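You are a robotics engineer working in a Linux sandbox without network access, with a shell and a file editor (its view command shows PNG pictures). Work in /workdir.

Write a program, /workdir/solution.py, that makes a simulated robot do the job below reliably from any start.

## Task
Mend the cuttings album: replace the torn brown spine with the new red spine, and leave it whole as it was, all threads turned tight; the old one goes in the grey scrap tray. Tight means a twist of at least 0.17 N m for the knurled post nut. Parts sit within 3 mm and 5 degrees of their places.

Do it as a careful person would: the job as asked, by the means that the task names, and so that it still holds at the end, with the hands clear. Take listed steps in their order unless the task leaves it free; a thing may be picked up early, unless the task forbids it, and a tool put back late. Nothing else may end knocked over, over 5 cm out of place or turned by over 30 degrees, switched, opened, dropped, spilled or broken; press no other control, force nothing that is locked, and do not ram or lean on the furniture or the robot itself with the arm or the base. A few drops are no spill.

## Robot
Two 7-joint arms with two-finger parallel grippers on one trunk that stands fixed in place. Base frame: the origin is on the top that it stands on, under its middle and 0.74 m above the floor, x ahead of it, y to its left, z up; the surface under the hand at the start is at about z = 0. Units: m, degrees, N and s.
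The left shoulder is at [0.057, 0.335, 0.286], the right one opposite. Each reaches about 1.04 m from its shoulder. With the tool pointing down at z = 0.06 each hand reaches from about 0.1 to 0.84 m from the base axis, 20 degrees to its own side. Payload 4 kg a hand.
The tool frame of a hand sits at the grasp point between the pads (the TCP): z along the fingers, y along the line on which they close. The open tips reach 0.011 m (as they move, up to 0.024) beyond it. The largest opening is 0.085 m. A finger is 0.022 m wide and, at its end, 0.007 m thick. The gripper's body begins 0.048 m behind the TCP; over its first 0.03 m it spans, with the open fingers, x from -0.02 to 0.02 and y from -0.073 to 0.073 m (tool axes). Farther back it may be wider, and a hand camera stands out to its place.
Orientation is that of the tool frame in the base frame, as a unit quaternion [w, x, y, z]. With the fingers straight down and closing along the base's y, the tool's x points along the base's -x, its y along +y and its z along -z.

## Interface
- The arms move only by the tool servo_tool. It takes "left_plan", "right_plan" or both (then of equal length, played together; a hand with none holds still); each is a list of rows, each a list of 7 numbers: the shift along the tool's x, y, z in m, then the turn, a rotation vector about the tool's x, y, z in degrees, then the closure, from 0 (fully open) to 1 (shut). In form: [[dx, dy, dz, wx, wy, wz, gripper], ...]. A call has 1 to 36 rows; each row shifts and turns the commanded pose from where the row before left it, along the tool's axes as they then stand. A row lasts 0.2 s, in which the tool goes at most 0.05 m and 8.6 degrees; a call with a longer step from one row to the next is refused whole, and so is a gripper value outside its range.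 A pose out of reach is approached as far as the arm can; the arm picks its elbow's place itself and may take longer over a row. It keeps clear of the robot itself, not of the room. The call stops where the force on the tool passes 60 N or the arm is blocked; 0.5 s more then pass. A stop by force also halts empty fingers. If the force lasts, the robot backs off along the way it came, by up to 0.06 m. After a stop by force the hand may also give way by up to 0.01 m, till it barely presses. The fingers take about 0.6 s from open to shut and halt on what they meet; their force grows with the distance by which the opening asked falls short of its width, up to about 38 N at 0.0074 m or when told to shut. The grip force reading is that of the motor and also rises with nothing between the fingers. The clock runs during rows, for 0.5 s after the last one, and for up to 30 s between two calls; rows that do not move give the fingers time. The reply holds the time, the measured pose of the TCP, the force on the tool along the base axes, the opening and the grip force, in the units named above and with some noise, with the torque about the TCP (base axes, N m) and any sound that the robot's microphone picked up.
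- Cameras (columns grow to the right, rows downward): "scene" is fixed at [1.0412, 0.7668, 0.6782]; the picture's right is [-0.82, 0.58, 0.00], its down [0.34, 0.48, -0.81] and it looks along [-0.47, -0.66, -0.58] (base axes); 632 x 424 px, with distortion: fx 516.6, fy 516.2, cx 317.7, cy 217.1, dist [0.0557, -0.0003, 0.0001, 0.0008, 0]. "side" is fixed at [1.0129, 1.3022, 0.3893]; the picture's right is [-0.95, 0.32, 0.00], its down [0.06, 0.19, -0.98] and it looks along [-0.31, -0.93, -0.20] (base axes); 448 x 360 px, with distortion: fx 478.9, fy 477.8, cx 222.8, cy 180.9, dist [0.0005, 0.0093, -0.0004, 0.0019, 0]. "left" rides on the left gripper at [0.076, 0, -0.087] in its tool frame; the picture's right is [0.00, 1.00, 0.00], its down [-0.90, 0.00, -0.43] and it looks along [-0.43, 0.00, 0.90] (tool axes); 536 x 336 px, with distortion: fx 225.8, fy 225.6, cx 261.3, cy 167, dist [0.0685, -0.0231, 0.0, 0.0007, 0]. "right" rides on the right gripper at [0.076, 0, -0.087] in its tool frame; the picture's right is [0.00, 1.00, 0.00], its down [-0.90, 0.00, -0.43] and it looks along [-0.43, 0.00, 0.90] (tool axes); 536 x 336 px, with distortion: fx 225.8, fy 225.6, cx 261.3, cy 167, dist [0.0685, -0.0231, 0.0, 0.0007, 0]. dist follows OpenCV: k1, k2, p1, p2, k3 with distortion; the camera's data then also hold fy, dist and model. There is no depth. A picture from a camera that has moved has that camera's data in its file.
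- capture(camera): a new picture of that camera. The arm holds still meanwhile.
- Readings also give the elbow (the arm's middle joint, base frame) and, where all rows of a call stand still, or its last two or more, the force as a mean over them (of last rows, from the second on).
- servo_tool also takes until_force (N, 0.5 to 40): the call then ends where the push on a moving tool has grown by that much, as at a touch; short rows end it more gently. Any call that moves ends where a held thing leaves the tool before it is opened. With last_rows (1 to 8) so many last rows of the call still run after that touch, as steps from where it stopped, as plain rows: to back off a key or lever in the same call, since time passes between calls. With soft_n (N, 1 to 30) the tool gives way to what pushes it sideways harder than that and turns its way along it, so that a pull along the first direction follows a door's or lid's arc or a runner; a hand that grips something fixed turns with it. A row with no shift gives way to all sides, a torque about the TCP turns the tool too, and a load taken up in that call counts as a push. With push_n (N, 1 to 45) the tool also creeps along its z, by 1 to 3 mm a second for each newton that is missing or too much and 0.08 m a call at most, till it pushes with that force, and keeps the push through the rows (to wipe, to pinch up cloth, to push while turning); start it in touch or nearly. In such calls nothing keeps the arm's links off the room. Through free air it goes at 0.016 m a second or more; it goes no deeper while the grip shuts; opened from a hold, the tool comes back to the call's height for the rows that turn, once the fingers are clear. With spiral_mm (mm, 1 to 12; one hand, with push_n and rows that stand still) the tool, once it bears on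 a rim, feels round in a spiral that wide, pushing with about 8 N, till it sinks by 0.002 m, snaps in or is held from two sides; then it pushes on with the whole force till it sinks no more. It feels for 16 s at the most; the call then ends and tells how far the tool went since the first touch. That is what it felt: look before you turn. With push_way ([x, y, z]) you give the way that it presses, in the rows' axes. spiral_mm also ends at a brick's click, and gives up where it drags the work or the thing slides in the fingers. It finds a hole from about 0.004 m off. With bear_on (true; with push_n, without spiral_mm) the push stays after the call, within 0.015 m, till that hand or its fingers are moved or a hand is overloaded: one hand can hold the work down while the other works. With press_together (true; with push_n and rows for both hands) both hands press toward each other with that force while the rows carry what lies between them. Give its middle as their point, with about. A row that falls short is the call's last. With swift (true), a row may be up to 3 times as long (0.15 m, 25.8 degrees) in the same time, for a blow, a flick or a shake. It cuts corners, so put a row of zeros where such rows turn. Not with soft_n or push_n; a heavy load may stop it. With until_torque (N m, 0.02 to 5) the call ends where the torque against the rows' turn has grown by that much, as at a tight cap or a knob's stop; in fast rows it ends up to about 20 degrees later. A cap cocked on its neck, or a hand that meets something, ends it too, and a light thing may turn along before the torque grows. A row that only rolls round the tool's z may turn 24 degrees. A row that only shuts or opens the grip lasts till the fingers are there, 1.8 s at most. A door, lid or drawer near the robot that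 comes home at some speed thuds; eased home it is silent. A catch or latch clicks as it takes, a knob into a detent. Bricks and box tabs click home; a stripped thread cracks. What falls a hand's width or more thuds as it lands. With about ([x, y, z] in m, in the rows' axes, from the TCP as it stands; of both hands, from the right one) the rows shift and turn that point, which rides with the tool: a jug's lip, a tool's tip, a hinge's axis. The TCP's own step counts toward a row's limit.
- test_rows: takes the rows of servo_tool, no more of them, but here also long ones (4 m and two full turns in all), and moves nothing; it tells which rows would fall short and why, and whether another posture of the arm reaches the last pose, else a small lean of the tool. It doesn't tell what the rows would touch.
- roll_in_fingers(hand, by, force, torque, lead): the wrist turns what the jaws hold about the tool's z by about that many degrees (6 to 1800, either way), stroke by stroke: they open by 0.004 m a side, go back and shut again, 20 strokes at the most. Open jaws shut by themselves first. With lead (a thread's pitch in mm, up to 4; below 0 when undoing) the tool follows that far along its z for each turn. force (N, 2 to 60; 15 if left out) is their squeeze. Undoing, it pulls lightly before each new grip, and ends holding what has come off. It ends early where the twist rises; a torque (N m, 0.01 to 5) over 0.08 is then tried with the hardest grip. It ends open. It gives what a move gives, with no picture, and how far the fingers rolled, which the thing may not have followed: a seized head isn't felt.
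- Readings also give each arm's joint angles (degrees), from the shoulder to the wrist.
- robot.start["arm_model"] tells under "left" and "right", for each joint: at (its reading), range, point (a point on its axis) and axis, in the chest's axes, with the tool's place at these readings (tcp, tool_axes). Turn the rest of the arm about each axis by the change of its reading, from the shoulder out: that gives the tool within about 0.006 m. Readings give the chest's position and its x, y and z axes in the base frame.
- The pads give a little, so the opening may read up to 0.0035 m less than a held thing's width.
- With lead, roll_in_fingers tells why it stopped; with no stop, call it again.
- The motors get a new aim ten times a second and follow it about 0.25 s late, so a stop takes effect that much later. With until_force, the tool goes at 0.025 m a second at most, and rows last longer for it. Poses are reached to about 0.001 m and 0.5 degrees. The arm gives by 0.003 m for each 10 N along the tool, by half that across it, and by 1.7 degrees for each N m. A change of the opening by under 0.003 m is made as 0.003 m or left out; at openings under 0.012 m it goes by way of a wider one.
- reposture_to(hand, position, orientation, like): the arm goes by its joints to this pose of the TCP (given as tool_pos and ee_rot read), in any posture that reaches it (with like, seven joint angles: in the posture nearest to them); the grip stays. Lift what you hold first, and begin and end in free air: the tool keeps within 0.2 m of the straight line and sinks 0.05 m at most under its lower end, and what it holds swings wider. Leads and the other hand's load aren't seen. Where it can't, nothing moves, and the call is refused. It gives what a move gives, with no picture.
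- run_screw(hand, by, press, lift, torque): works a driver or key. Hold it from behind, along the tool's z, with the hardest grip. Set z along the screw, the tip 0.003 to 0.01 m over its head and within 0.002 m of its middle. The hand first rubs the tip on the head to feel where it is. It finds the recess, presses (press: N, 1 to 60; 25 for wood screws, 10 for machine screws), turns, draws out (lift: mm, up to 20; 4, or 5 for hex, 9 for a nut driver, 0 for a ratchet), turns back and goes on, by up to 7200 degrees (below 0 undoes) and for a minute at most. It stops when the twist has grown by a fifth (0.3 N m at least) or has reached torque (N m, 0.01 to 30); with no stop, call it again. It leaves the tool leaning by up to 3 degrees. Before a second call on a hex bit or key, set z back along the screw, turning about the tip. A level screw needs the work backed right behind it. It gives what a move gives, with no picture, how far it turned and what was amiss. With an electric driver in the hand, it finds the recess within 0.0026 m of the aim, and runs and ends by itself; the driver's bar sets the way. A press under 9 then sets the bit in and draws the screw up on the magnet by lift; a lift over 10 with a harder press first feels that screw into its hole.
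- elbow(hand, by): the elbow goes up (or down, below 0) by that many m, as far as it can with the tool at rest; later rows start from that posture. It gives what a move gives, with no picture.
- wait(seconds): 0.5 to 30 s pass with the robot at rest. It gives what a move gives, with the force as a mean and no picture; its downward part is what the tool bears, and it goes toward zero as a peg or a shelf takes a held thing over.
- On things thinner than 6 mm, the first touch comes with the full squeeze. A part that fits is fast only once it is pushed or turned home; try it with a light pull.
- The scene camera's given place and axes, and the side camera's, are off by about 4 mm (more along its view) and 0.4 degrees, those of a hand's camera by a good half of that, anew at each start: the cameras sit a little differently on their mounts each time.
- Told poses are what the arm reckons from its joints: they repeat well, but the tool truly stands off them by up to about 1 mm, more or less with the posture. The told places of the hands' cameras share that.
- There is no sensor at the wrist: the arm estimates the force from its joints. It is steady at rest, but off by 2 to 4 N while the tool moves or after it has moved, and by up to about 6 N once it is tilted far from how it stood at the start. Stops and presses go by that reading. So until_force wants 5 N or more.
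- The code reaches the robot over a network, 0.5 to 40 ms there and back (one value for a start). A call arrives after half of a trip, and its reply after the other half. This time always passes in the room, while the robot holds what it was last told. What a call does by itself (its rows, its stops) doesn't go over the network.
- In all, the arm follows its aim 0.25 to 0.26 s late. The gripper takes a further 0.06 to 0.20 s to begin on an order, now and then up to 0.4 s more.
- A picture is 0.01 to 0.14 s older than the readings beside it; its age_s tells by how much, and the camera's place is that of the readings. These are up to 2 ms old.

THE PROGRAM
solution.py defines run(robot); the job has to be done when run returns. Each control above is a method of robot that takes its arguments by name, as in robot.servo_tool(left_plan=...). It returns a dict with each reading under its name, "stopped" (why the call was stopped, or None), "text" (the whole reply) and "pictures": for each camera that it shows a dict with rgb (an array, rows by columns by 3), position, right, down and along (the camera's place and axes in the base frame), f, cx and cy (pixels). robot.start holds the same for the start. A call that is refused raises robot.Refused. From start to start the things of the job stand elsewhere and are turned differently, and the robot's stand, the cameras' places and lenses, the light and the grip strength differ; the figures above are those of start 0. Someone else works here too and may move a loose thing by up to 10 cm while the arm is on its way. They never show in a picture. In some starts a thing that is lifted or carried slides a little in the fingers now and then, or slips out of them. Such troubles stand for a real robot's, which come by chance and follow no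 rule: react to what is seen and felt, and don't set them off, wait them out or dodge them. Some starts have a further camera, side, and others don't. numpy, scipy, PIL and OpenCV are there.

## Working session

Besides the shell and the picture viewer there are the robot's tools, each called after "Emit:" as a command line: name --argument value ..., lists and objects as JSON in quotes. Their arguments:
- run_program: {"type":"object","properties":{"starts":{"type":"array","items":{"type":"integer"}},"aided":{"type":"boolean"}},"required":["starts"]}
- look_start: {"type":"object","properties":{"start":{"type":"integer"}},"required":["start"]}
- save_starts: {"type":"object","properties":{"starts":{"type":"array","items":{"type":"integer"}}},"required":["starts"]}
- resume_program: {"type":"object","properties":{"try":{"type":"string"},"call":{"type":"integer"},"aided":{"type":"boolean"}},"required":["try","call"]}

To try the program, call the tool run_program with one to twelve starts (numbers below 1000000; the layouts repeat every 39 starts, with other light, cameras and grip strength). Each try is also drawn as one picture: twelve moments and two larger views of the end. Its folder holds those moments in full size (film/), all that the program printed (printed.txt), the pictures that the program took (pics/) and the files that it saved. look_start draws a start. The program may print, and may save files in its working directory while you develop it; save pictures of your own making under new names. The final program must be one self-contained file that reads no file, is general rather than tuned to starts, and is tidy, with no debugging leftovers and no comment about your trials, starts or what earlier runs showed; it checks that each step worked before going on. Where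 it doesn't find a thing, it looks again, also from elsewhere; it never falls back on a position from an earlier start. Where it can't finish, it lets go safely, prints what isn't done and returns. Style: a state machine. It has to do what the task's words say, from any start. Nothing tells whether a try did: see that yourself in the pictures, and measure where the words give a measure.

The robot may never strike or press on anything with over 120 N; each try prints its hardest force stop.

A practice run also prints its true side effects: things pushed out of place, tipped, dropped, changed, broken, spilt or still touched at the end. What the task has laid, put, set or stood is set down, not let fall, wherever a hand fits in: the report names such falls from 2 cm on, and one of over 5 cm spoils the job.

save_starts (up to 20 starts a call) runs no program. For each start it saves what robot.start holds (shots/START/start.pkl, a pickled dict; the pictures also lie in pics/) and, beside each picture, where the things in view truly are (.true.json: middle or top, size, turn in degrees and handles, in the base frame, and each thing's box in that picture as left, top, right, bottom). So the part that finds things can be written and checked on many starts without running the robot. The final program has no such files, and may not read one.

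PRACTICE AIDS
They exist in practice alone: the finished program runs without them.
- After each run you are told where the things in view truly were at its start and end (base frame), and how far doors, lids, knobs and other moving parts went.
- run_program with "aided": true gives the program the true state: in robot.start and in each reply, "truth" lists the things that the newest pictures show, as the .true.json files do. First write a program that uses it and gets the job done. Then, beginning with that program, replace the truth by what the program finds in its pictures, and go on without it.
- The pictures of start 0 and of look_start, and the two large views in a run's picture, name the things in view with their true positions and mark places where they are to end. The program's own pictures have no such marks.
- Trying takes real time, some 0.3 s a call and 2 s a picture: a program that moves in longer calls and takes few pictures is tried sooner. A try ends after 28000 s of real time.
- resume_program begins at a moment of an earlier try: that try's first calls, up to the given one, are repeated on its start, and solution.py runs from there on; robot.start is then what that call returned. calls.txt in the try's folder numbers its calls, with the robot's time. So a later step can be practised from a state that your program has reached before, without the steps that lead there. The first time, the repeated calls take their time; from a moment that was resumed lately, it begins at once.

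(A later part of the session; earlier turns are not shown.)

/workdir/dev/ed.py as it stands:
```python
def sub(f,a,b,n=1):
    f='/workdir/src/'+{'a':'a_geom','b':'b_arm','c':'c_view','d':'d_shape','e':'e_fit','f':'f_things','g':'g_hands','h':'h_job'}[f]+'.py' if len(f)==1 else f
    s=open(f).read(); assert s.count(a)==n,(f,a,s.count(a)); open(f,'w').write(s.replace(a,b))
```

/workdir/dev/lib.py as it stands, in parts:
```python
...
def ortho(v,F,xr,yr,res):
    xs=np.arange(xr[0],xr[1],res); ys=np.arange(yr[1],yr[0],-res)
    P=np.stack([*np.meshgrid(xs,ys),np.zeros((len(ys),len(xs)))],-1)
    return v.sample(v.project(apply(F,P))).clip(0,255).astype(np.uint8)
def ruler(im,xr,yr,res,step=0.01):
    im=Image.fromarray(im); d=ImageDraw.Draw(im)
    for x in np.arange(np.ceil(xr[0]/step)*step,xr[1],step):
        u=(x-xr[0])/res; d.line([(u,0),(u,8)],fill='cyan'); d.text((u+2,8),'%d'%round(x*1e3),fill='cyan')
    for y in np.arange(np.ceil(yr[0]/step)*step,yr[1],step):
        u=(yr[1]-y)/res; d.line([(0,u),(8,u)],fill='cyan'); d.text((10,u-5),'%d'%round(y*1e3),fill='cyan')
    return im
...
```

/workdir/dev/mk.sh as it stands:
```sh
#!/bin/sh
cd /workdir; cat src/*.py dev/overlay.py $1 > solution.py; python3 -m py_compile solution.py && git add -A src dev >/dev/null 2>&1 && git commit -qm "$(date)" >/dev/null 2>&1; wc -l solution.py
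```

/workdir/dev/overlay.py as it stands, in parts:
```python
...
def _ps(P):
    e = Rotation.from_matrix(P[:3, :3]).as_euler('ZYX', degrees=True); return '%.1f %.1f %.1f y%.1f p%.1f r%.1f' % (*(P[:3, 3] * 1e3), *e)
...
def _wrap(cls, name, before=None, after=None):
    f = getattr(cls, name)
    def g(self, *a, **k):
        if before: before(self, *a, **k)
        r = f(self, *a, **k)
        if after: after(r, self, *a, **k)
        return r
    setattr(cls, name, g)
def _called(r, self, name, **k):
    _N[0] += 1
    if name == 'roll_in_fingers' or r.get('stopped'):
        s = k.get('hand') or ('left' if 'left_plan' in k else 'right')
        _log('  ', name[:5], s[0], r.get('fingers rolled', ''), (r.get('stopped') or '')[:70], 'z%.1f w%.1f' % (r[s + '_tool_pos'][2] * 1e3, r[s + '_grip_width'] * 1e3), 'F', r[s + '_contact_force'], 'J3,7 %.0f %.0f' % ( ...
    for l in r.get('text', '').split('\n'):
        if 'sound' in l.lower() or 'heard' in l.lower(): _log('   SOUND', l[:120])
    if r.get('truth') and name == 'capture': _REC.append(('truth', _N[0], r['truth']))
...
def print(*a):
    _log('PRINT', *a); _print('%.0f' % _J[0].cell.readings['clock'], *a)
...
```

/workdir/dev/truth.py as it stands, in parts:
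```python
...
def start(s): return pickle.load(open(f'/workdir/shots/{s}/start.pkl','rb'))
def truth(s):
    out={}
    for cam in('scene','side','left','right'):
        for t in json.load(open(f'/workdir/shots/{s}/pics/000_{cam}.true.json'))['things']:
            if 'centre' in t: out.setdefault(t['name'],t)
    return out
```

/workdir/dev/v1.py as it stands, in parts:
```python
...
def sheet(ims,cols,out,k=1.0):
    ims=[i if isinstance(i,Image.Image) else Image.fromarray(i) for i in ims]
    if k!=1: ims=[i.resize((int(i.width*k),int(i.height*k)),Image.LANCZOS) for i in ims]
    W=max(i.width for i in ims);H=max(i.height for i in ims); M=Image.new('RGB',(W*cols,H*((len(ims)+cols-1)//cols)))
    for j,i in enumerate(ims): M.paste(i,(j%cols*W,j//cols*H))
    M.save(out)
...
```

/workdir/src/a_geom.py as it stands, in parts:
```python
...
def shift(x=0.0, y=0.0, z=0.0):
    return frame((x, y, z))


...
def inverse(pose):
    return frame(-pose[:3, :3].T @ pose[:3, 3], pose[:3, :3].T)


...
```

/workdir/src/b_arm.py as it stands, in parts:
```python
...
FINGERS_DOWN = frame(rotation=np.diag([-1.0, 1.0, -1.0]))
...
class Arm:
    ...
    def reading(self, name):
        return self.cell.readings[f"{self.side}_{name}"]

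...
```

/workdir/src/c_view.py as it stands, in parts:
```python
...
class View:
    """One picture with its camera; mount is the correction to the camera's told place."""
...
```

Emit:
run_program --starts '[6,4,3]' --aided true

```text
start 6: the program ran to its end; ended at 26 s after 29 calls; force stops 0; side effects: none; picture: runs/012_start6/film.png
truly, at the start (base frame, m): green album block middle [0.429, 0.124, 0.03], turned 91.0 degrees; new red spine middle [0.519, 0.417, 0.026], turned 91.0 degrees; packing strip middle [0.495, 0.125, 0.043], turned 91.0 degrees; brass clamp bar middle [0.495, 0.125, 0.05], turned 91.0 degrees; knurled post nut middle [0.496, 0.05, 0.059], turned 91.0 degrees; knurled post nut middle [0.494, 0.2, 0.059], turned 91.0 degrees; torn brown spine middle [0.497, 0.125, 0.023], turned 91.0 degrees; grey scrap tray top [0.538, -0.222, 0.004], turned 99.0 degrees; grey scrap tray middle [0.538, -0.222, 0.015], turned 99.0 degrees; album leaflet middle [0.197, 0.027, 0.133], turned 98.0 degrees; spine rest middle [0.517, 0.417, 0.018], turned 91.0 degrees; small yellow t-shirt middle [0.302, -0.403, 0.043], its own corners (two of the hem, then the upper outer ends) [[0.364, -0.415, 0.007], [0.285, -0.428, 0.007], [0.278, -0.335, 0.026], [0.357, -0.46, 0.006]], the middle of its top edge [0.211, -0.349, 0.006], 15% lying open; small linen hamper middle [0.305, -0.402, 0.045], turned 90.0 degrees
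truly, at the end (base frame, m): green album block middle [0.429, 0.124, 0.03], turned 91.0 degrees; new red spine middle [0.519, 0.417, 0.026], turned 91.0 degrees; packing strip middle [0.495, 0.125, 0.043], turned 91.0 degrees; brass clamp bar middle [0.495, 0.125, 0.05], turned 91.0 degrees; knurled post nut middle [0.496, 0.05, 0.059], turned 91.0 degrees; knurled post nut middle [0.494, 0.2, 0.059], turned 91.0 degrees; torn brown spine middle [0.497, 0.125, 0.023], turned 91.0 degrees; grey scrap tray top [0.538, -0.222, 0.004], turned 99.0 degrees; album leaflet middle [0.197, 0.027, 0.133], turned 98.0 degrees; spine rest middle [0.517, 0.417, 0.018], turned 91.0 degrees; red patch lead middle [0.394, 0.599, 0.003]; red patch plug middle [0.281, 0.583, 0.007], turned 90.0 degrees; red patch plug middle [0.281, 0.617, 0.007], turned 90.0 degrees; white patch lead middle [0.394, 0.66, 0.003]; white patch plug middle [0.281, 0.644, 0.007], turned 90.0 degrees; white patch plug middle [0.281, 0.678, 0.007], turned 90.0 degrees
16 Trouble while finding the album, the new spine and the tray: the right arm did not get through: it fell short.
19 Trouble while finding the album, the new spine and the tray: the right arm did not get through: it fell short.
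20 Trouble while finding the album, the new spine and the tray: the right arm did not get through: it fell short.
22 Trouble while finding the album, the new spine and the tray: the right arm did not get through: it fell short.
23 Trouble while finding the album, the new spine and the tray: the right arm did not get through: it fell short.
25 Trouble while finding the album, the new spine and the tray: the right arm did not get through: it fell short.
25 Not done: finding the album, the new spine and the tray; taking the post nuts off; taking the clamp bar off; taking the packing strip off; putting the brown spine in the tray; fitting the red spine; putting the packing strip back; putting the clamp bar back; turning the post nuts tight; checking the finished album.
26 Trouble while leaving the rest undone: the right arm did not get through: it fell short.

start 4: the program ran to its end; ended at 30 s after 29 calls; force stops 0; side effects: none; picture: runs/012_start4/film.png
truly, at the start (base frame, m): green album block middle [0.493, 0.104, 0.03], turned 75.0 degrees; new red spine middle [0.561, 0.444, 0.004], turned 99.0 degrees; packing strip middle [0.557, 0.087, 0.043], turned 75.0 degrees; brass clamp bar middle [0.557, 0.087, 0.05], turned 75.0 degrees; knurled post nut middle [0.538, 0.014, 0.059], turned 75.0 degrees; knurled post nut middle [0.576, 0.16, 0.059], turned 75.0 degrees; torn brown spine middle [0.558, 0.087, 0.023], turned 75.0 degrees; grey scrap tray top [0.488, -0.246, 0.004], turned 87.0 degrees; grey scrap tray middle [0.488, -0.246, 0.015], turned 87.0 degrees; spine rest middle [0.469, 0.439, 0.018], turned 85.0 degrees; album leaflet middle [0.236, 0.061, 0.133], turned 81.0 degrees; small yellow t-shirt middle [0.302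, -0.403, 0.043], its own corners (two of the hem, then the upper outer ends) [[0.365, -0.415, 0.007], [0.286, -0.427, 0.007], [0.279, -0.335, 0.026], [0.357, -0.46, 0.006]], the middle of its top edge [0.211, -0.349, 0.006], 15% lying open; small linen hamper middle [0.305, -0.402, 0.045], turned 90.0 degrees; red patch lead middle [0.394, 0.6, 0.003]
truly, at the end (base frame, m): green album block middle [0.493, 0.104, 0.03], turned 75.0 degrees; new red spine middle [0.561, 0.444, 0.004], turned 99.0 degrees; packing strip middle [0.557, 0.087, 0.043], turned 75.0 degrees; brass clamp bar middle [0.557, 0.087, 0.05], turned 75.0 degrees; knurled post nut middle [0.538, 0.014, 0.059], turned 75.0 degrees; knurled post nut middle [0.576, 0.16, 0.059], turned 75.0 degrees; torn brown spine middle [0.558, 0.087, 0.023], turned 75.0 degrees; grey scrap tray top [0.488, -0.246, 0.004], turned 87.0 degrees; spine rest middle [0.469, 0.439, 0.018], turned 85.0 degrees; small yellow t-shirt middle [0.302, -0.403, 0.043], its own corners (two of the hem, then the upper outer ends) [[0.365, -0.415, 0.007], [0.286, -0.427, 0.007], [0.279, -0.335, 0.026], [0.357, -0.46, 0.006]], the middle of its top edge [0.211, -0.349, 0.006], 15% lying open; grey scrap tray middle [0.488, -0.246, 0.015], turned 87.0 degrees; small linen hamper middle [0.305, -0.402, 0.045], turned 90.0 degrees; red patch lead middle [0.394, 0.6, 0.003]; red patch plug middle [0.281, 0.583, 0.007], turned 90.0 degrees; red patch plug middle [0.281, 0.617, 0.007], turned 90.0 degrees; white patch lead middle [0.394, 0.66, 0.003]
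14 Trouble while finding the album, the new spine and the tray: the right arm did not get through: it fell short.
15 Trouble while finding the album, the new spine and the tray: the right arm did not get through: it fell short.
22 Trouble while finding the album, the new spine and the tray: the right arm did not get through: stopped in row 6 (right hand): the arm was blocked (forearm on something outside); the commanded pose is now the measured one.
24 Trouble while finding the album, the new spine and the tray: the right arm did not get through: stopped in row 3 (right hand): the arm was blocked (forearm on something outside); the commanded pose is now the measured one.
26 Trouble while finding the album, the new spine and the tray: the right arm did not get through: stopped in row 3 (right hand): the arm was blocked (forearm on something outside); the commanded pose is now the measured one.
29 Trouble while finding the album, the new spine and the tray: the right arm did not get through: stopped in row 2 (right hand): the arm was blocked (forearm on something outside); the commanded pose is now the measured one.
29 Not done: finding the album, the new spine and the tray; taking the post nuts off; taking the clamp bar off; taking the packing strip off; putting the brown spine in the tray; fitting the red spine; putting the packing strip back; putting the clamp bar back; turning the post nuts tight; checking the finished album.
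30 Trouble while leaving the rest undone: the right arm did not get through: stopped in row 2 (right hand): the arm was blocked (forearm on something outside); the commanded pose is now the measured one.

start 3: the program ran to its end; ended at 28 s after 28 calls; force stops 0; side effects: none; picture: runs/012_start3/film.png
truly, at the start (base frame, m): green album block middle [0.586, -0.083, 0.03], turned 102.0 degrees; new red spine middle [0.415, 0.238, 0.007], turned -74.0 degrees; packing strip middle [0.651, -0.069, 0.043], turned 102.0 degrees; brass clamp bar middle [0.651, -0.069, 0.05], turned 102.0 degrees; knurled post nut middle [0.667, -0.142, 0.059], turned 102.0 degrees; knurled post nut middle [0.635, 0.005, 0.059], turned 102.0 degrees; torn brown spine middle [0.652, -0.068, 0.023], turned 102.0 degrees; grey scrap tray top [0.551, -0.429, 0.004], turned 94.0 degrees; album leaflet middle [0.242, -0.019, 0.133], turned 103.0 degrees; grey scrap tray middle [0.551, -0.429, 0.015], turned 94.0 degrees; spine rest middle [0.491, 0.224, 0.018], turned 92.0 degrees; small yellow t-shirt middle [0.302, -0.603, 0.043], its own corners (two of the hem, then the upper outer ends) [[0.365, -0.615, 0.007], [0.286, -0.627, 0.007], [0.279, -0.535, 0.026], [0.357, -0.66, 0.006]], the middle of its top edge [0.211, -0.549, 0.006], 15% lying open; small linen hamper middle [0.305, -0.602, 0.045], turned 90.0 degrees; red patch plug middle [0.281, 0.383, 0.007], turned 90.0 degrees
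truly, at the end (base frame, m): green album block middle [0.586, -0.083, 0.03], turned 102.0 degrees; new red spine middle [0.415, 0.238, 0.007], turned -74.0 degrees; packing strip middle [0.651, -0.069, 0.043], turned 102.0 degrees; brass clamp bar middle [0.651, -0.069, 0.05], turned 102.0 degrees; knurled post nut middle [0.667, -0.142, 0.059], turned 102.0 degrees; knurled post nut middle [0.635, 0.005, 0.059], turned 102.0 degrees; torn brown spine middle [0.652, -0.068, 0.023], turned 102.0 degrees; grey scrap tray top [0.551, -0.429, 0.004], turned 94.0 degrees; white patch lead middle [0.394, 0.46, 0.003]; red patch lead middle [0.394, 0.4, 0.003]; small yellow t-shirt middle [0.302, -0.603, 0.043], its own corners (two of the hem, then the upper outer ends) [[0.365, -0.615, 0.007], [0.286, -0.627, 0.007], [0.279, -0.535, 0.026], [0.357, -0.66, 0.006]], the middle of its top edge [0.211, -0.549, 0.006], 15% lying open; white patch plug middle [0.281, 0.444, 0.007], turned 90.0 degrees; white patch plug middle [0.281, 0.478, 0.007], turned 90.0 degrees; grey scrap tray middle [0.551, -0.429, 0.015], turned 94.0 degrees; small linen hamper middle [0.305, -0.602, 0.045], turned 90.0 degrees; red patch plug middle [0.281, 0.417, 0.007], turned 90.0 degrees
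13 Trouble while finding the album, the new spine and the tray: the right arm did not get through: it fell short.
15 Trouble while finding the album, the new spine and the tray: the right arm did not get through: it fell short.
17 Trouble while finding the album, the new spine and the tray: the right arm did not get through: it fell short.
18 Trouble while finding the album, the new spine and the tray: the right arm did not get through: it fell short.
20 Trouble while finding the album, the new spine and the tray: the right arm did not get through: it fell short.
24 Trouble while finding the album, the new spine and the tray: the right arm did not get through: it fell short.
24 Not done: finding the album, the new spine and the tray; taking the post nuts off; taking the clamp bar off; taking the packing strip off; putting the brown spine in the tray; fitting the red spine; putting the packing strip back; putting the clamp bar back; turning the post nuts tight; checking the finished album.
```

```bash
cd /workdir; cut -c1-260 runs/012_start6/calls.txt | head -20; cut -c1-200 runs/012_start4/calls.txt | sed -n 8,24p
```

```text
1 0.1 s capture
2 0.1 s capture
3 0.2 s capture
4 1.7 s servo_tool
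5 3.0 s servo_tool
6 4.4 s elbow
7 5.3 s servo_tool
8 6.2 s elbow
9 8.1 s servo_tool
10 9.0 s elbow
11 11.5 s servo_tool
12 12.3 s elbow
13 14.1 s servo_tool
14 14.9 s elbow
15 15.8 s servo_tool
16 16.5 s servo_tool
17 17.2 s servo_tool
18 18.1 s elbow
19 18.8 s servo_tool
20 19.6 s servo_tool
8 6.3 s elbow
9 8.0 s servo_tool
10 8.8 s servo_tool
11 11.2 s servo_tool
12 12.0 s elbow
13 14.0 s servo_tool
14 14.7 s servo_tool
15 15.4 s servo_tool
16 16.1 s servo_tool
17 17.0 s servo_tool
18 18.5 s servo_tool
19 19.7 s elbow
20 22.1 s servo_tool
21 22.8 s servo_tool
22 24.5 s servo_tool
23 25.3 s servo_tool
24 26.3 s servo_tool
```

View /workdir/runs/012_start4/film.png

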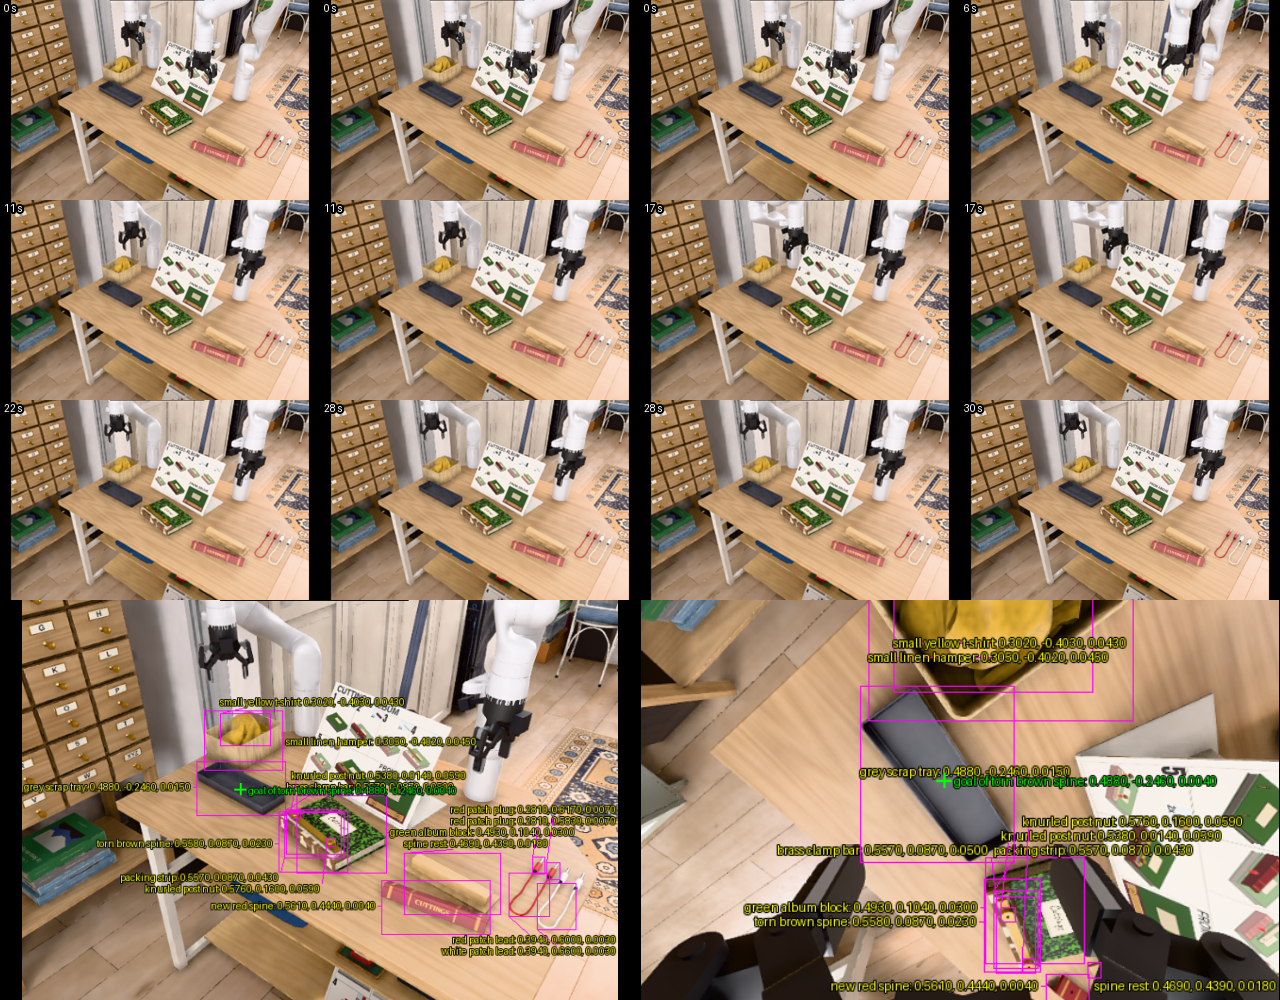

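```bash
cd /workdir; python3 - <<'E'
exec(open('dev/ed.py').read())
sub('dev/overlay.py','''def _called(r, self, name, **k):
    _N[0] += 1
''','''_MOV = open('moves.txt', 'w'); _AIM = [None]
def _aimed(self, poses, **o): _AIM[0] = poses[-1]
_wrap(Arm, 'play', before=_aimed)
def _called(r, self, name, **k):
    _N[0] += 1
    if name != 'capture':
        a = self.arms['right' in (k.get('hand') or '') or 'right_plan' in k]
        _MOV.write('%d %.1f %s %s n%d | %s | e %s | J %s el %s F %s w%.1f %s\\n' % (_N[0], r['clock'], name[:5], a.side[0], len(k.get(a.side + '_plan', [])), _ps(a.pose @ FINGERS_DOWN), _ps(inverse(_AIM[0]) @ a.pose) if name == 'servo_tool' else '', np.round(a.reading('joint angles')).astype(int), np.round(a.reading('elbow'), 2), a.reading('contact_force'), a.opening * 1e3, [l for l in r['text'].split('\\n') if not l.startswith(('left_', 'right_', 'chest', 'clock'))])); _MOV.flush()
''')
E
dev/mk.sh; python3 - <<'E'
exec(open('/workdir/dev/v1.py').read())
ims=[]
for s in (4,6,3,19,29,1):
    for c in ('scene','side'):
        p=f'shots/{s}/pics/000_{c}.png'
        if os.path.exists(p) and c=='scene': ims.append(Image.open(p).convert('RGB'))
sheet(ims,3,'tmp/a.png',0.95)
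for s in range(39): st=start(s); print(s,np.round(st['right_tool_pos'],2),np.round(st['right_elbow'],2),np.round(st['left_elbow'],2),truth(s).get('small linen hamper',{}).get('centre'),end=' ;; ' if s%2==0 else '\n')
E
```

```text
1236 solution.py
0 [ 0.44 -0.14  0.3 ] [ 0.21 -0.34  0.68] [0.22 0.44 0.66] [0.305, -0.402, 0.045] ;; 1 [ 0.5  -0.22  0.25] [ 0.26 -0.4   0.65] [0.19 0.34 0.69] [0.305, -0.502, 0.045]
2 [ 0.5  -0.34  0.24] [ 0.23 -0.48  0.64] [0.23 0.41 0.66] [0.305, -0.402, 0.045] ;; 3 [ 0.42 -0.34  0.29] [ 0.2  -0.57  0.6 ] [0.14 0.3  0.7 ] [0.305, -0.602, 0.045]
4 [ 0.43 -0.17  0.32] [ 0.18 -0.36  0.69] [0.22 0.45 0.66] [0.305, -0.402, 0.045] ;; 5 [ 0.46 -0.06  0.26] [ 0.24 -0.27  0.66] [0.24 0.22 0.65] [0.305, -0.352, 0.045]
6 [ 0.44 -0.13  0.27] [ 0.22 -0.33  0.67] [0.2  0.46 0.66] [0.305, -0.402, 0.045] ;; 7 [ 0.49 -0.24  0.28] [ 0.26 -0.44  0.64] [0.2  0.34 0.68] [0.305, -0.502, 0.045]
8 [ 0.47 -0.28  0.28] [ 0.26 -0.51  0.61] [0.22 0.35 0.68] [0.305, -0.502, 0.045] ;; 9 [ 0.44 -0.14  0.33] [ 0.19 -0.34  0.69] [0.2  0.41 0.68] [0.305, -0.402, 0.045]
10 [ 0.44 -0.13  0.27] [ 0.22 -0.33  0.68] [0.17 0.5  0.65] [0.305, -0.402, 0.045] ;; 11 [ 0.48 -0.25  0.32] [ 0.22 -0.4   0.67] [0.26 0.44 0.64] [0.305, -0.502, 0.045]
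12 [ 0.53 -0.23  0.25] [ 0.28 -0.42  0.63] [0.19 0.45 0.67] [0.305, -0.402, 0.045] ;; 13 [ 0.42 -0.18  0.26] [ 0.2  -0.37  0.68] [0.24 0.39 0.66] [0.305, -0.502, 0.045]
14 [ 0.44 -0.45  0.35] [ 0.17 -0.28  0.69] [0.29 0.25 0.63] [0.305, -0.602, 0.045] ;; 15 [ 0.48 -0.26  0.3 ] [ 0.26 -0.48  0.62] [0.22 0.33 0.67] [0.305, -0.502, 0.045]
16 [ 0.43 -0.17  0.3 ] [ 0.19 -0.36  0.68] [0.17 0.34 0.69] [0.305, -0.402, 0.045] ;; 17 [ 0.42 -0.19  0.35] [ 0.17 -0.38  0.69] [0.19 0.33 0.69] None
18 [ 0.46 -0.29  0.3 ] [ 0.23 -0.51  0.62] [0.16 0.23 0.68] [0.305, -0.602, 0.045] ;; 19 [ 0.37 -0.04  0.33] [ 0.16 -0.26  0.69] [0.27 0.5  0.61] [0.255, -0.352, 0.045]
20 [ 0.43 -0.18  0.26] [ 0.2  -0.37  0.68] [0.23 0.31 0.67] [0.305, -0.502, 0.045] ;; 21 [ 0.49 -0.23  0.26] [ 0.28 -0.45  0.63] [0.24 0.38 0.66] [0.305, -0.502, 0.045]
22 [0.38 0.01 0.26] [ 0.18 -0.21  0.67] [0.29 0.26 0.63] None ;; 23 [ 0.46 -0.3   0.33] [ 0.22 -0.5   0.64] [0.23 0.27 0.66] None
24 [ 0.45 -0.1   0.27] [ 0.23 -0.31  0.67] [0.22 0.38 0.67] [0.305, -0.402, 0.045] ;; 25 [0.37 0.04 0.25] [ 0.19 -0.19  0.66] [0.24 0.1  0.59] None
26 [ 0.43 -0.17  0.29] [ 0.19 -0.36  0.68] [0.23 0.24 0.66] [0.305, -0.402, 0.045] ;; 27 [ 0.42 -0.18  0.35] [ 0.18 -0.38  0.68] [0.16 0.35 0.69] [0.305, -0.402, 0.045]
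28 [ 0.45 -0.1   0.29] [ 0.22 -0.31  0.67] [0.13 0.35 0.7 ] [0.305, -0.402, 0.045] ;; 29 [ 0.47 -0.27  0.33] [ 0.22 -0.46  0.65] [0.18 0.33 0.69] [0.255, -0.502, 0.045]
30 [ 0.45 -0.3   0.35] [ 0.2  -0.49  0.65] [0.22 0.32 0.68] None ;; 31 [ 0.45 -0.3   0.3 ] [ 0.23 -0.52  0.62] [0.21 0.3  0.68] [0.305, -0.602, 0.045]
32 [ 0.48 -0.26  0.34] [ 0.22 -0.45  0.66] [0.15 0.34 0.7 ] [0.305, -0.502, 0.045] ;; 33 [ 0.47 -0.27  0.26] [ 0.26 -0.5   0.62] [0.16 0.33 0.69] [0.305, -0.502, 0.045]
34 [ 0.5  -0.21  0.3 ] [ 0.26 -0.42  0.64] [0.21 0.32 0.68] [0.305, -0.502, 0.045] ;; 35 [ 0.47 -0.28  0.33] [ 0.22 -0.47  0.65] [0.15 0.3  0.7 ] [0.305, -0.502, 0.045]
36 [ 0.48 -0.26  0.35] [ 0.22 -0.44  0.66] [0.19 0.31 0.69] None ;; 37 [ 0.46 -0.29  0.25] [ 0.25 -0.52  0.61] [0.23 0.3  0.67] [0.305, -0.502, 0.045]
38 [ 0.45 -0.31  0.26] [ 0.24 -0.54  0.6 ] [0.25 0.32 0.66] [0.305, -0.552, 0.045] ;; 
```

Emit:
run_program --starts '[6]'

```text
start 6: the program ran to its end; ended at 28 s after 31 calls; force stops 0; side effects: none; picture: runs/013_start6/film.png
truly, at the start (base frame, m): green album block middle [0.429, 0.124, 0.03], turned 91.0 degrees; new red spine middle [0.519, 0.417, 0.026], turned 91.0 degrees; packing strip middle [0.495, 0.125, 0.043], turned 91.0 degrees; brass clamp bar middle [0.495, 0.125, 0.05], turned 91.0 degrees; knurled post nut middle [0.496, 0.05, 0.059], turned 91.0 degrees; knurled post nut middle [0.494, 0.2, 0.059], turned 91.0 degrees; torn brown spine middle [0.497, 0.125, 0.023], turned 91.0 degrees; grey scrap tray top [0.538, -0.222, 0.004], turned 99.0 degrees; grey scrap tray middle [0.538, -0.222, 0.015], turned 99.0 degrees; album leaflet middle [0.197, 0.027, 0.133], turned 98.0 degrees; spine rest middle [0.517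, 0.417, 0.018], turned 91.0 degrees; small yellow t-shirt middle [0.302, -0.403, 0.043], its own corners (two of the hem, then the upper outer ends) [[0.364, -0.415, 0.007], [0.285, -0.428, 0.007], [0.278, -0.335, 0.026], [0.357, -0.46, 0.006]], the middle of its top edge [0.211, -0.349, 0.006], 15% lying open; small linen hamper middle [0.305, -0.402, 0.045], turned 90.0 degrees
truly, at the end (base frame, m): green album block middle [0.429, 0.124, 0.03], turned 91.0 degrees; new red spine middle [0.519, 0.417, 0.026], turned 91.0 degrees; packing strip middle [0.495, 0.125, 0.043], turned 91.0 degrees; brass clamp bar middle [0.495, 0.125, 0.05], turned 91.0 degrees; knurled post nut middle [0.496, 0.05, 0.059], turned 91.0 degrees; knurled post nut middle [0.494, 0.2, 0.059], turned 91.0 degrees; torn brown spine middle [0.497, 0.125, 0.023], turned 91.0 degrees; grey scrap tray top [0.538, -0.222, 0.004], turned 99.0 degrees; album leaflet middle [0.197, 0.027, 0.133], turned 98.0 degrees; spine rest middle [0.517, 0.417, 0.018], turned 91.0 degrees; red patch lead middle [0.394, 0.599, 0.003]; red patch plug middle [0.281, 0.583, 0.007], turned 90.0 degrees; red patch plug middle [0.281, 0.617, 0.007], turned 90.0 degrees; white patch lead middle [0.394, 0.66, 0.003]; white patch plug middle [0.281, 0.644, 0.007], turned 90.0 degrees; white patch plug middle [0.281, 0.678, 0.007], turned 90.0 degrees
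17 Trouble while finding the album, the new spine and the tray: the right arm did not get through: it fell short.
20 Trouble while finding the album, the new spine and the tray: the right arm did not get through: it fell short.
22 Trouble while finding the album, the new spine and the tray: the right arm did not get through: it fell short.
23 Trouble while finding the album, the new spine and the tray: the right arm did not get through: it fell short.
25 Trouble while finding the album, the new spine and the tray: the right arm did not get through: it fell short.
26 Trouble while finding the album, the new spine and the tray: the right arm did not get through: it fell short.
26 Not done: finding the album, the new spine and the tray; taking the post nuts off; taking the clamp bar off; taking the packing strip off; putting the brown spine in the tray; fitting the red spine; putting the packing strip back; putting the clamp bar back; turning the post nuts tight; checking the finished album.
28 Trouble while leaving the rest undone: the right arm did not get through: it fell short.
```

View /workdir/tmp/a.png

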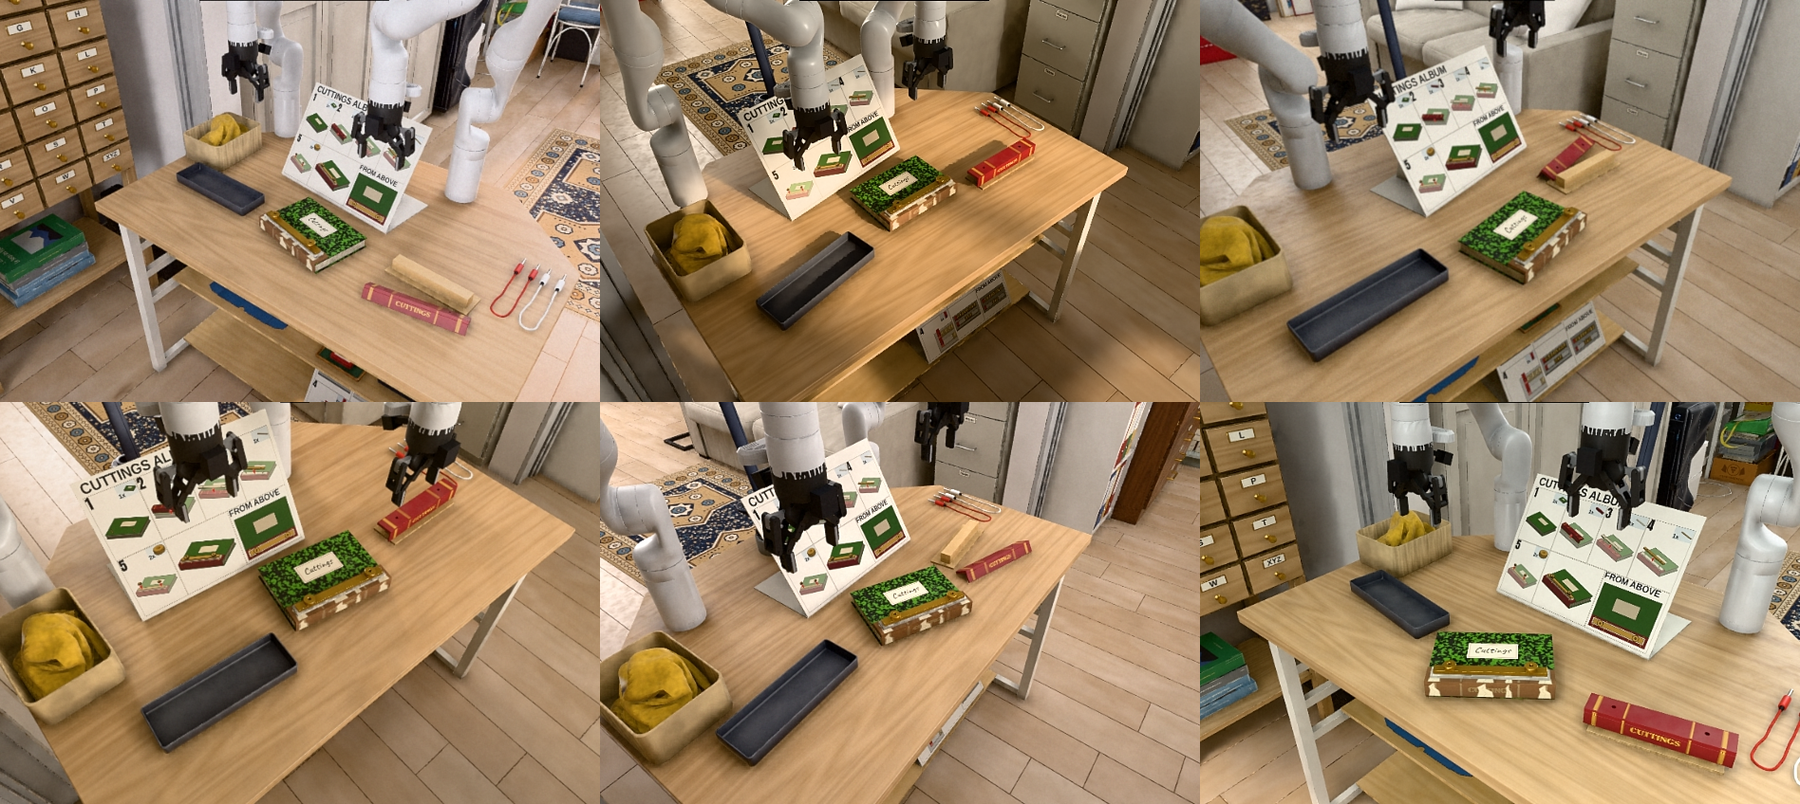

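```bash
cd /workdir; cut -c1-330 runs/013_start6/moves.txt | head -20
```

```text
4 1.6 servo l n2 | 400.2 225.2 330.2 y0.0 p-0.1 r-0.1 | e 0.5 -0.4 -0.2 y-0.0 p-0.1 r0.1 | J [-41  25 -84  94  25  84 134] el [0.18 0.45 0.67] F [0.0, 1.0, -0.5] w85.0 ["left joints allow a turn about the tool's z of: [80.0, -330.0]"]
5 3.0 servo l n4 | 400.5 225.8 329.7 y23.1 p-0.1 r0.1 | e 0.1 0.3 0.3 y-0.1 p-0.1 r-0.1 | J [-39  21 -77  94  21  82 117] el [0.16 0.43 0.68] F [-1.4, 0.4, -0.6] w85.0 ["left joints allow a turn about the tool's z of: [100.0, -310.0]"]
6 4.4 elbow l n0 | 400.9 226.2 329.4 y23.0 p-0.1 r0.1 | e  | J [-31  14 -59  94  12  79 127] el [0.14 0.39 0.7 ] F [-1.3, -1.6, 0.0] w85.0 ['left hand out of reach, approached as far as the arm can: row 1']
7 5.3 servo l n2 | 406.5 296.5 330.1 y34.4 p0.2 r-0.2 | e -0.3 0.5 -0.1 y-0.1 p0.2 r0.2 | J [-41  11 -55  95   9  79 130] el [0.11 0.38 0.7 ] F [0.0, -0.9, -0.5] w85.0 ["left joints allow a turn about the tool's z of: [100.0, -310.0]"]
8 6.1 elbow l n0 | 406.4 295.9 330.0 y34.3 p0.1 r0.0 | e  | J [-41  11 -55  95   9  79 130] el [0.11 0.38 0.7 ] F [-0.2, -1.5, -0.8] w85.0 ['left hand out of reach, approached as far as the arm can: row 1']
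9 8.2 servo l n7 | 419.3 460.2 329.4 y80.0 p0.1 r0.1 | e -0.1 0.7 0.6 y-0.2 p0.1 r-0.1 | J [-51  14 -39  90   9  80 111] el [0.12 0.41 0.7 ] F [-0.9, 1.3, -0.9] w85.0 ["left joints allow a turn about the tool's z of: [120.0, -290.0]"]
10 9.1 elbow l n0 | 419.0 459.5 329.3 y80.0 p0.0 r0.2 | e  | J [-51  14 -39  90   9  80 111] el [0.11 0.41 0.7 ] F [-0.9, 1.4, -0.8] w85.0 ['left hand out of reach, approached as far as the arm can: row 1']
11 9.8 servo l n1 | 420.8 460.6 330.7 y80.0 p0.0 r0.2 | e -0.7 -0.7 -0.7 y-0.2 p0.0 r-0.2 | J [-51  14 -39  90   9  80 111] el [0.12 0.41 0.7 ] F [-2.1, 1.5, -0.5] w85.0 ["left joints allow a turn about the tool's z of: [120.0, -300.0]"]
12 10.6 elbow l n0 | 420.8 460.9 330.7 y80.0 p0.0 r0.2 | e  | J [-51  14 -39  90   9  80 111] el [0.12 0.41 0.7 ] F [-2.1, 1.4, -0.3] w85.0 ['left hand out of reach, approached as far as the arm can: row 1']
13 13.2 servo r n10 | 442.3 -128.3 267.2 y67.8 p-0.3 r0.2 | e 0.4 -0.7 -0.5 y0.1 p-0.3 r-0.2 | J [-17  48 -90  90  48  90 175] el [ 0.35 -0.43  0.57] F [-1.6, 0.2, -0.7] w85.0 ["right joints allow a turn about the tool's z of: [360.0, -10.0]"]
14 14.0 elbow r n0 | 441.9 -128.1 266.9 y67.7 p-0.1 r0.2 | e  | J [-17  48 -89  89  48  90 175] el [ 0.35 -0.43  0.57] F [-1.7, -0.8, 0.0] w85.0 ['right hand out of reach, approached as far as the arm can: row 1']
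15 15.7 servo r n6 | 418.5 46.2 266.2 y86.5 p0.3 r0.2 | e -0.4 1.1 0.5 y-0.3 p0.3 r-0.2 | J [  14   64 -100   71   68  108  176] el [ 0.43 -0.25  0.48] F [-0.7, -1.3, -1.1] w85.0 ["right joints allow a turn about the tool's z of: [360.0, 0.0]"]
16 16.6 elbow r n0 | 418.4 45.6 265.7 y86.5 p0.3 r-0.0 | e  | J [  14   64 -100   71   67  107  176] el [ 0.43 -0.25  0.48] F [-2.4, 0.8, -1.7] w85.0 ['right hand out of reach, approached as far as the arm can: row 1']
17 17.4 servo r n5 | 416.1 55.1 266.1 y90.2 p0.1 r0.1 | e 60.5 24.2 0.6 y27.0 p0.1 r-0.1 | J [  18   71 -113   70   79  117  175] el [ 0.44 -0.22  0.43] F [-1.6, -0.2, -0.1] w85.0 ['right hand out of reach, approached as far as the arm can: row 1 (row 1: joint 6, 7 at its end (1 is at the shoulder); short by 0.006 m and 2.0 degr
18 18.2 servo r n1 | 416.3 55.1 266.0 y90.2 p0.1 r0.1 | e 0.0 -0.2 0.1 y0.0 p0.0 r0.0 | J [  18   71 -113   70   79  117  175] el [ 0.44 -0.22  0.43] F [-1.6, -0.2, -0.1] w85.0 ["right joints allow a turn about the tool's z of: [360.0, 0.0]"]
19 18.9 servo l n1 | 420.3 459.7 329.4 y80.0 p0.0 r0.0 | e 0.2 -0.3 0.6 y0.0 p0.0 r-0.0 | J [-51  14 -39  90   9  80 111] el [0.11 0.41 0.7 ] F [-2.5, 1.4, -0.9] w85.0 ["left joints allow a turn about the tool's z of: [120.0, -290.0]"]
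20 19.8 elbow l n0 | 420.3 459.7 329.5 y80.0 p0.0 r0.2 | e  | J [-51  14 -39  90   9  80 111] el [0.11 0.41 0.7 ] F [-2.5, 1.2, -1.0] w85.0 ['left hand out of reach, approached as far as the arm can: row 1']
21 20.5 servo r n2 | 415.3 54.9 276.2 y90.1 p0.1 r-0.2 | e 0.0 0.9 53.8 y0.1 p0.0 r0.3 | J [  18   70 -113   69   78  118  176] el [ 0.44 -0.22  0.43] F [-2.2, -0.3, 0.4] w85.0 ['right hand out of reach, approached as far as the arm can: row 1 (row 1: joint 6, 7 at its end (1 is at the shoulder); short by 0.022 m and 0.0 degrees
22 21.2 servo r n1 | 415.3 54.9 276.1 y90.1 p0.1 r-0.2 | e -0.0 0.0 0.1 y0.0 p0.0 r0.0 | J [  18   70 -113   69   78  118  176] el [ 0.44 -0.22  0.43] F [-2.3, -0.3, 0.4] w85.0 ["right joints allow a turn about the tool's z of: [360.0, 0.0]"]
23 22.0 servo r n2 | 414.2 54.4 284.1 y89.8 p-0.2 r-0.5 | e 0.4 1.3 45.9 y0.2 p-0.2 r0.2 | J [  18   69 -113   69   78  118  175] el [ 0.44 -0.22  0.44] F [-0.2, -0.8, 0.8] w85.0 ['right hand out of reach, approached as far as the arm can: row 1 (row 1: joint 6, 7 at its end (1 is at the shoulder); short by 0.019 m and 0.0 degre
```

```bash
cd /workdir; python3 - <<'E'
exec(open('/workdir/dev/v1.py').read())
ims=[]
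for s,c,z in ((6,'scene',-.74),(4,'scene',-.74),(4,'scene',0),(2,'right',0),(2,'right',-.74),(6,'scene',0)):
    v=View(start(s)['pictures'][c]); xr,yr=(-.4,1.0),(-1.0,-.1)
    ims.append(ruler(ortho(v,shift(z=z),xr,yr,.0023),xr,yr,.0023,.1))
sheet(ims,3,'tmp/a.png')
for k in('left','right'): m=start(0)['arm_model'][k]; print(k,np.round(m['axis'][6],2),np.round(m['tool_axes'][2],2))
E
ls runs/012_start4/pics runs/012_start4/film
```

```text
left [-0. -0. -1.] [-0. -0. -1.]
right [-0. -0.  1.] [ 0.  0. -1.]
runs/012_start4/film:
00_0s.png
01_0s.png
02_0s.png
03_6s.png
04_11s.png
05_11s.png
06_17s.png
07_17s.png
08_22s.png
09_28s.png
10_28s.png
11_30s.png

runs/012_start4/pics:
000_left.json
000_left.png
000_right.json
000_right.png
000_scene.json
000_scene.png
000_side.json
000_side.png
001_scene.json
001_scene.png
002_left.json
002_left.png
003_right.json
003_right.png
```

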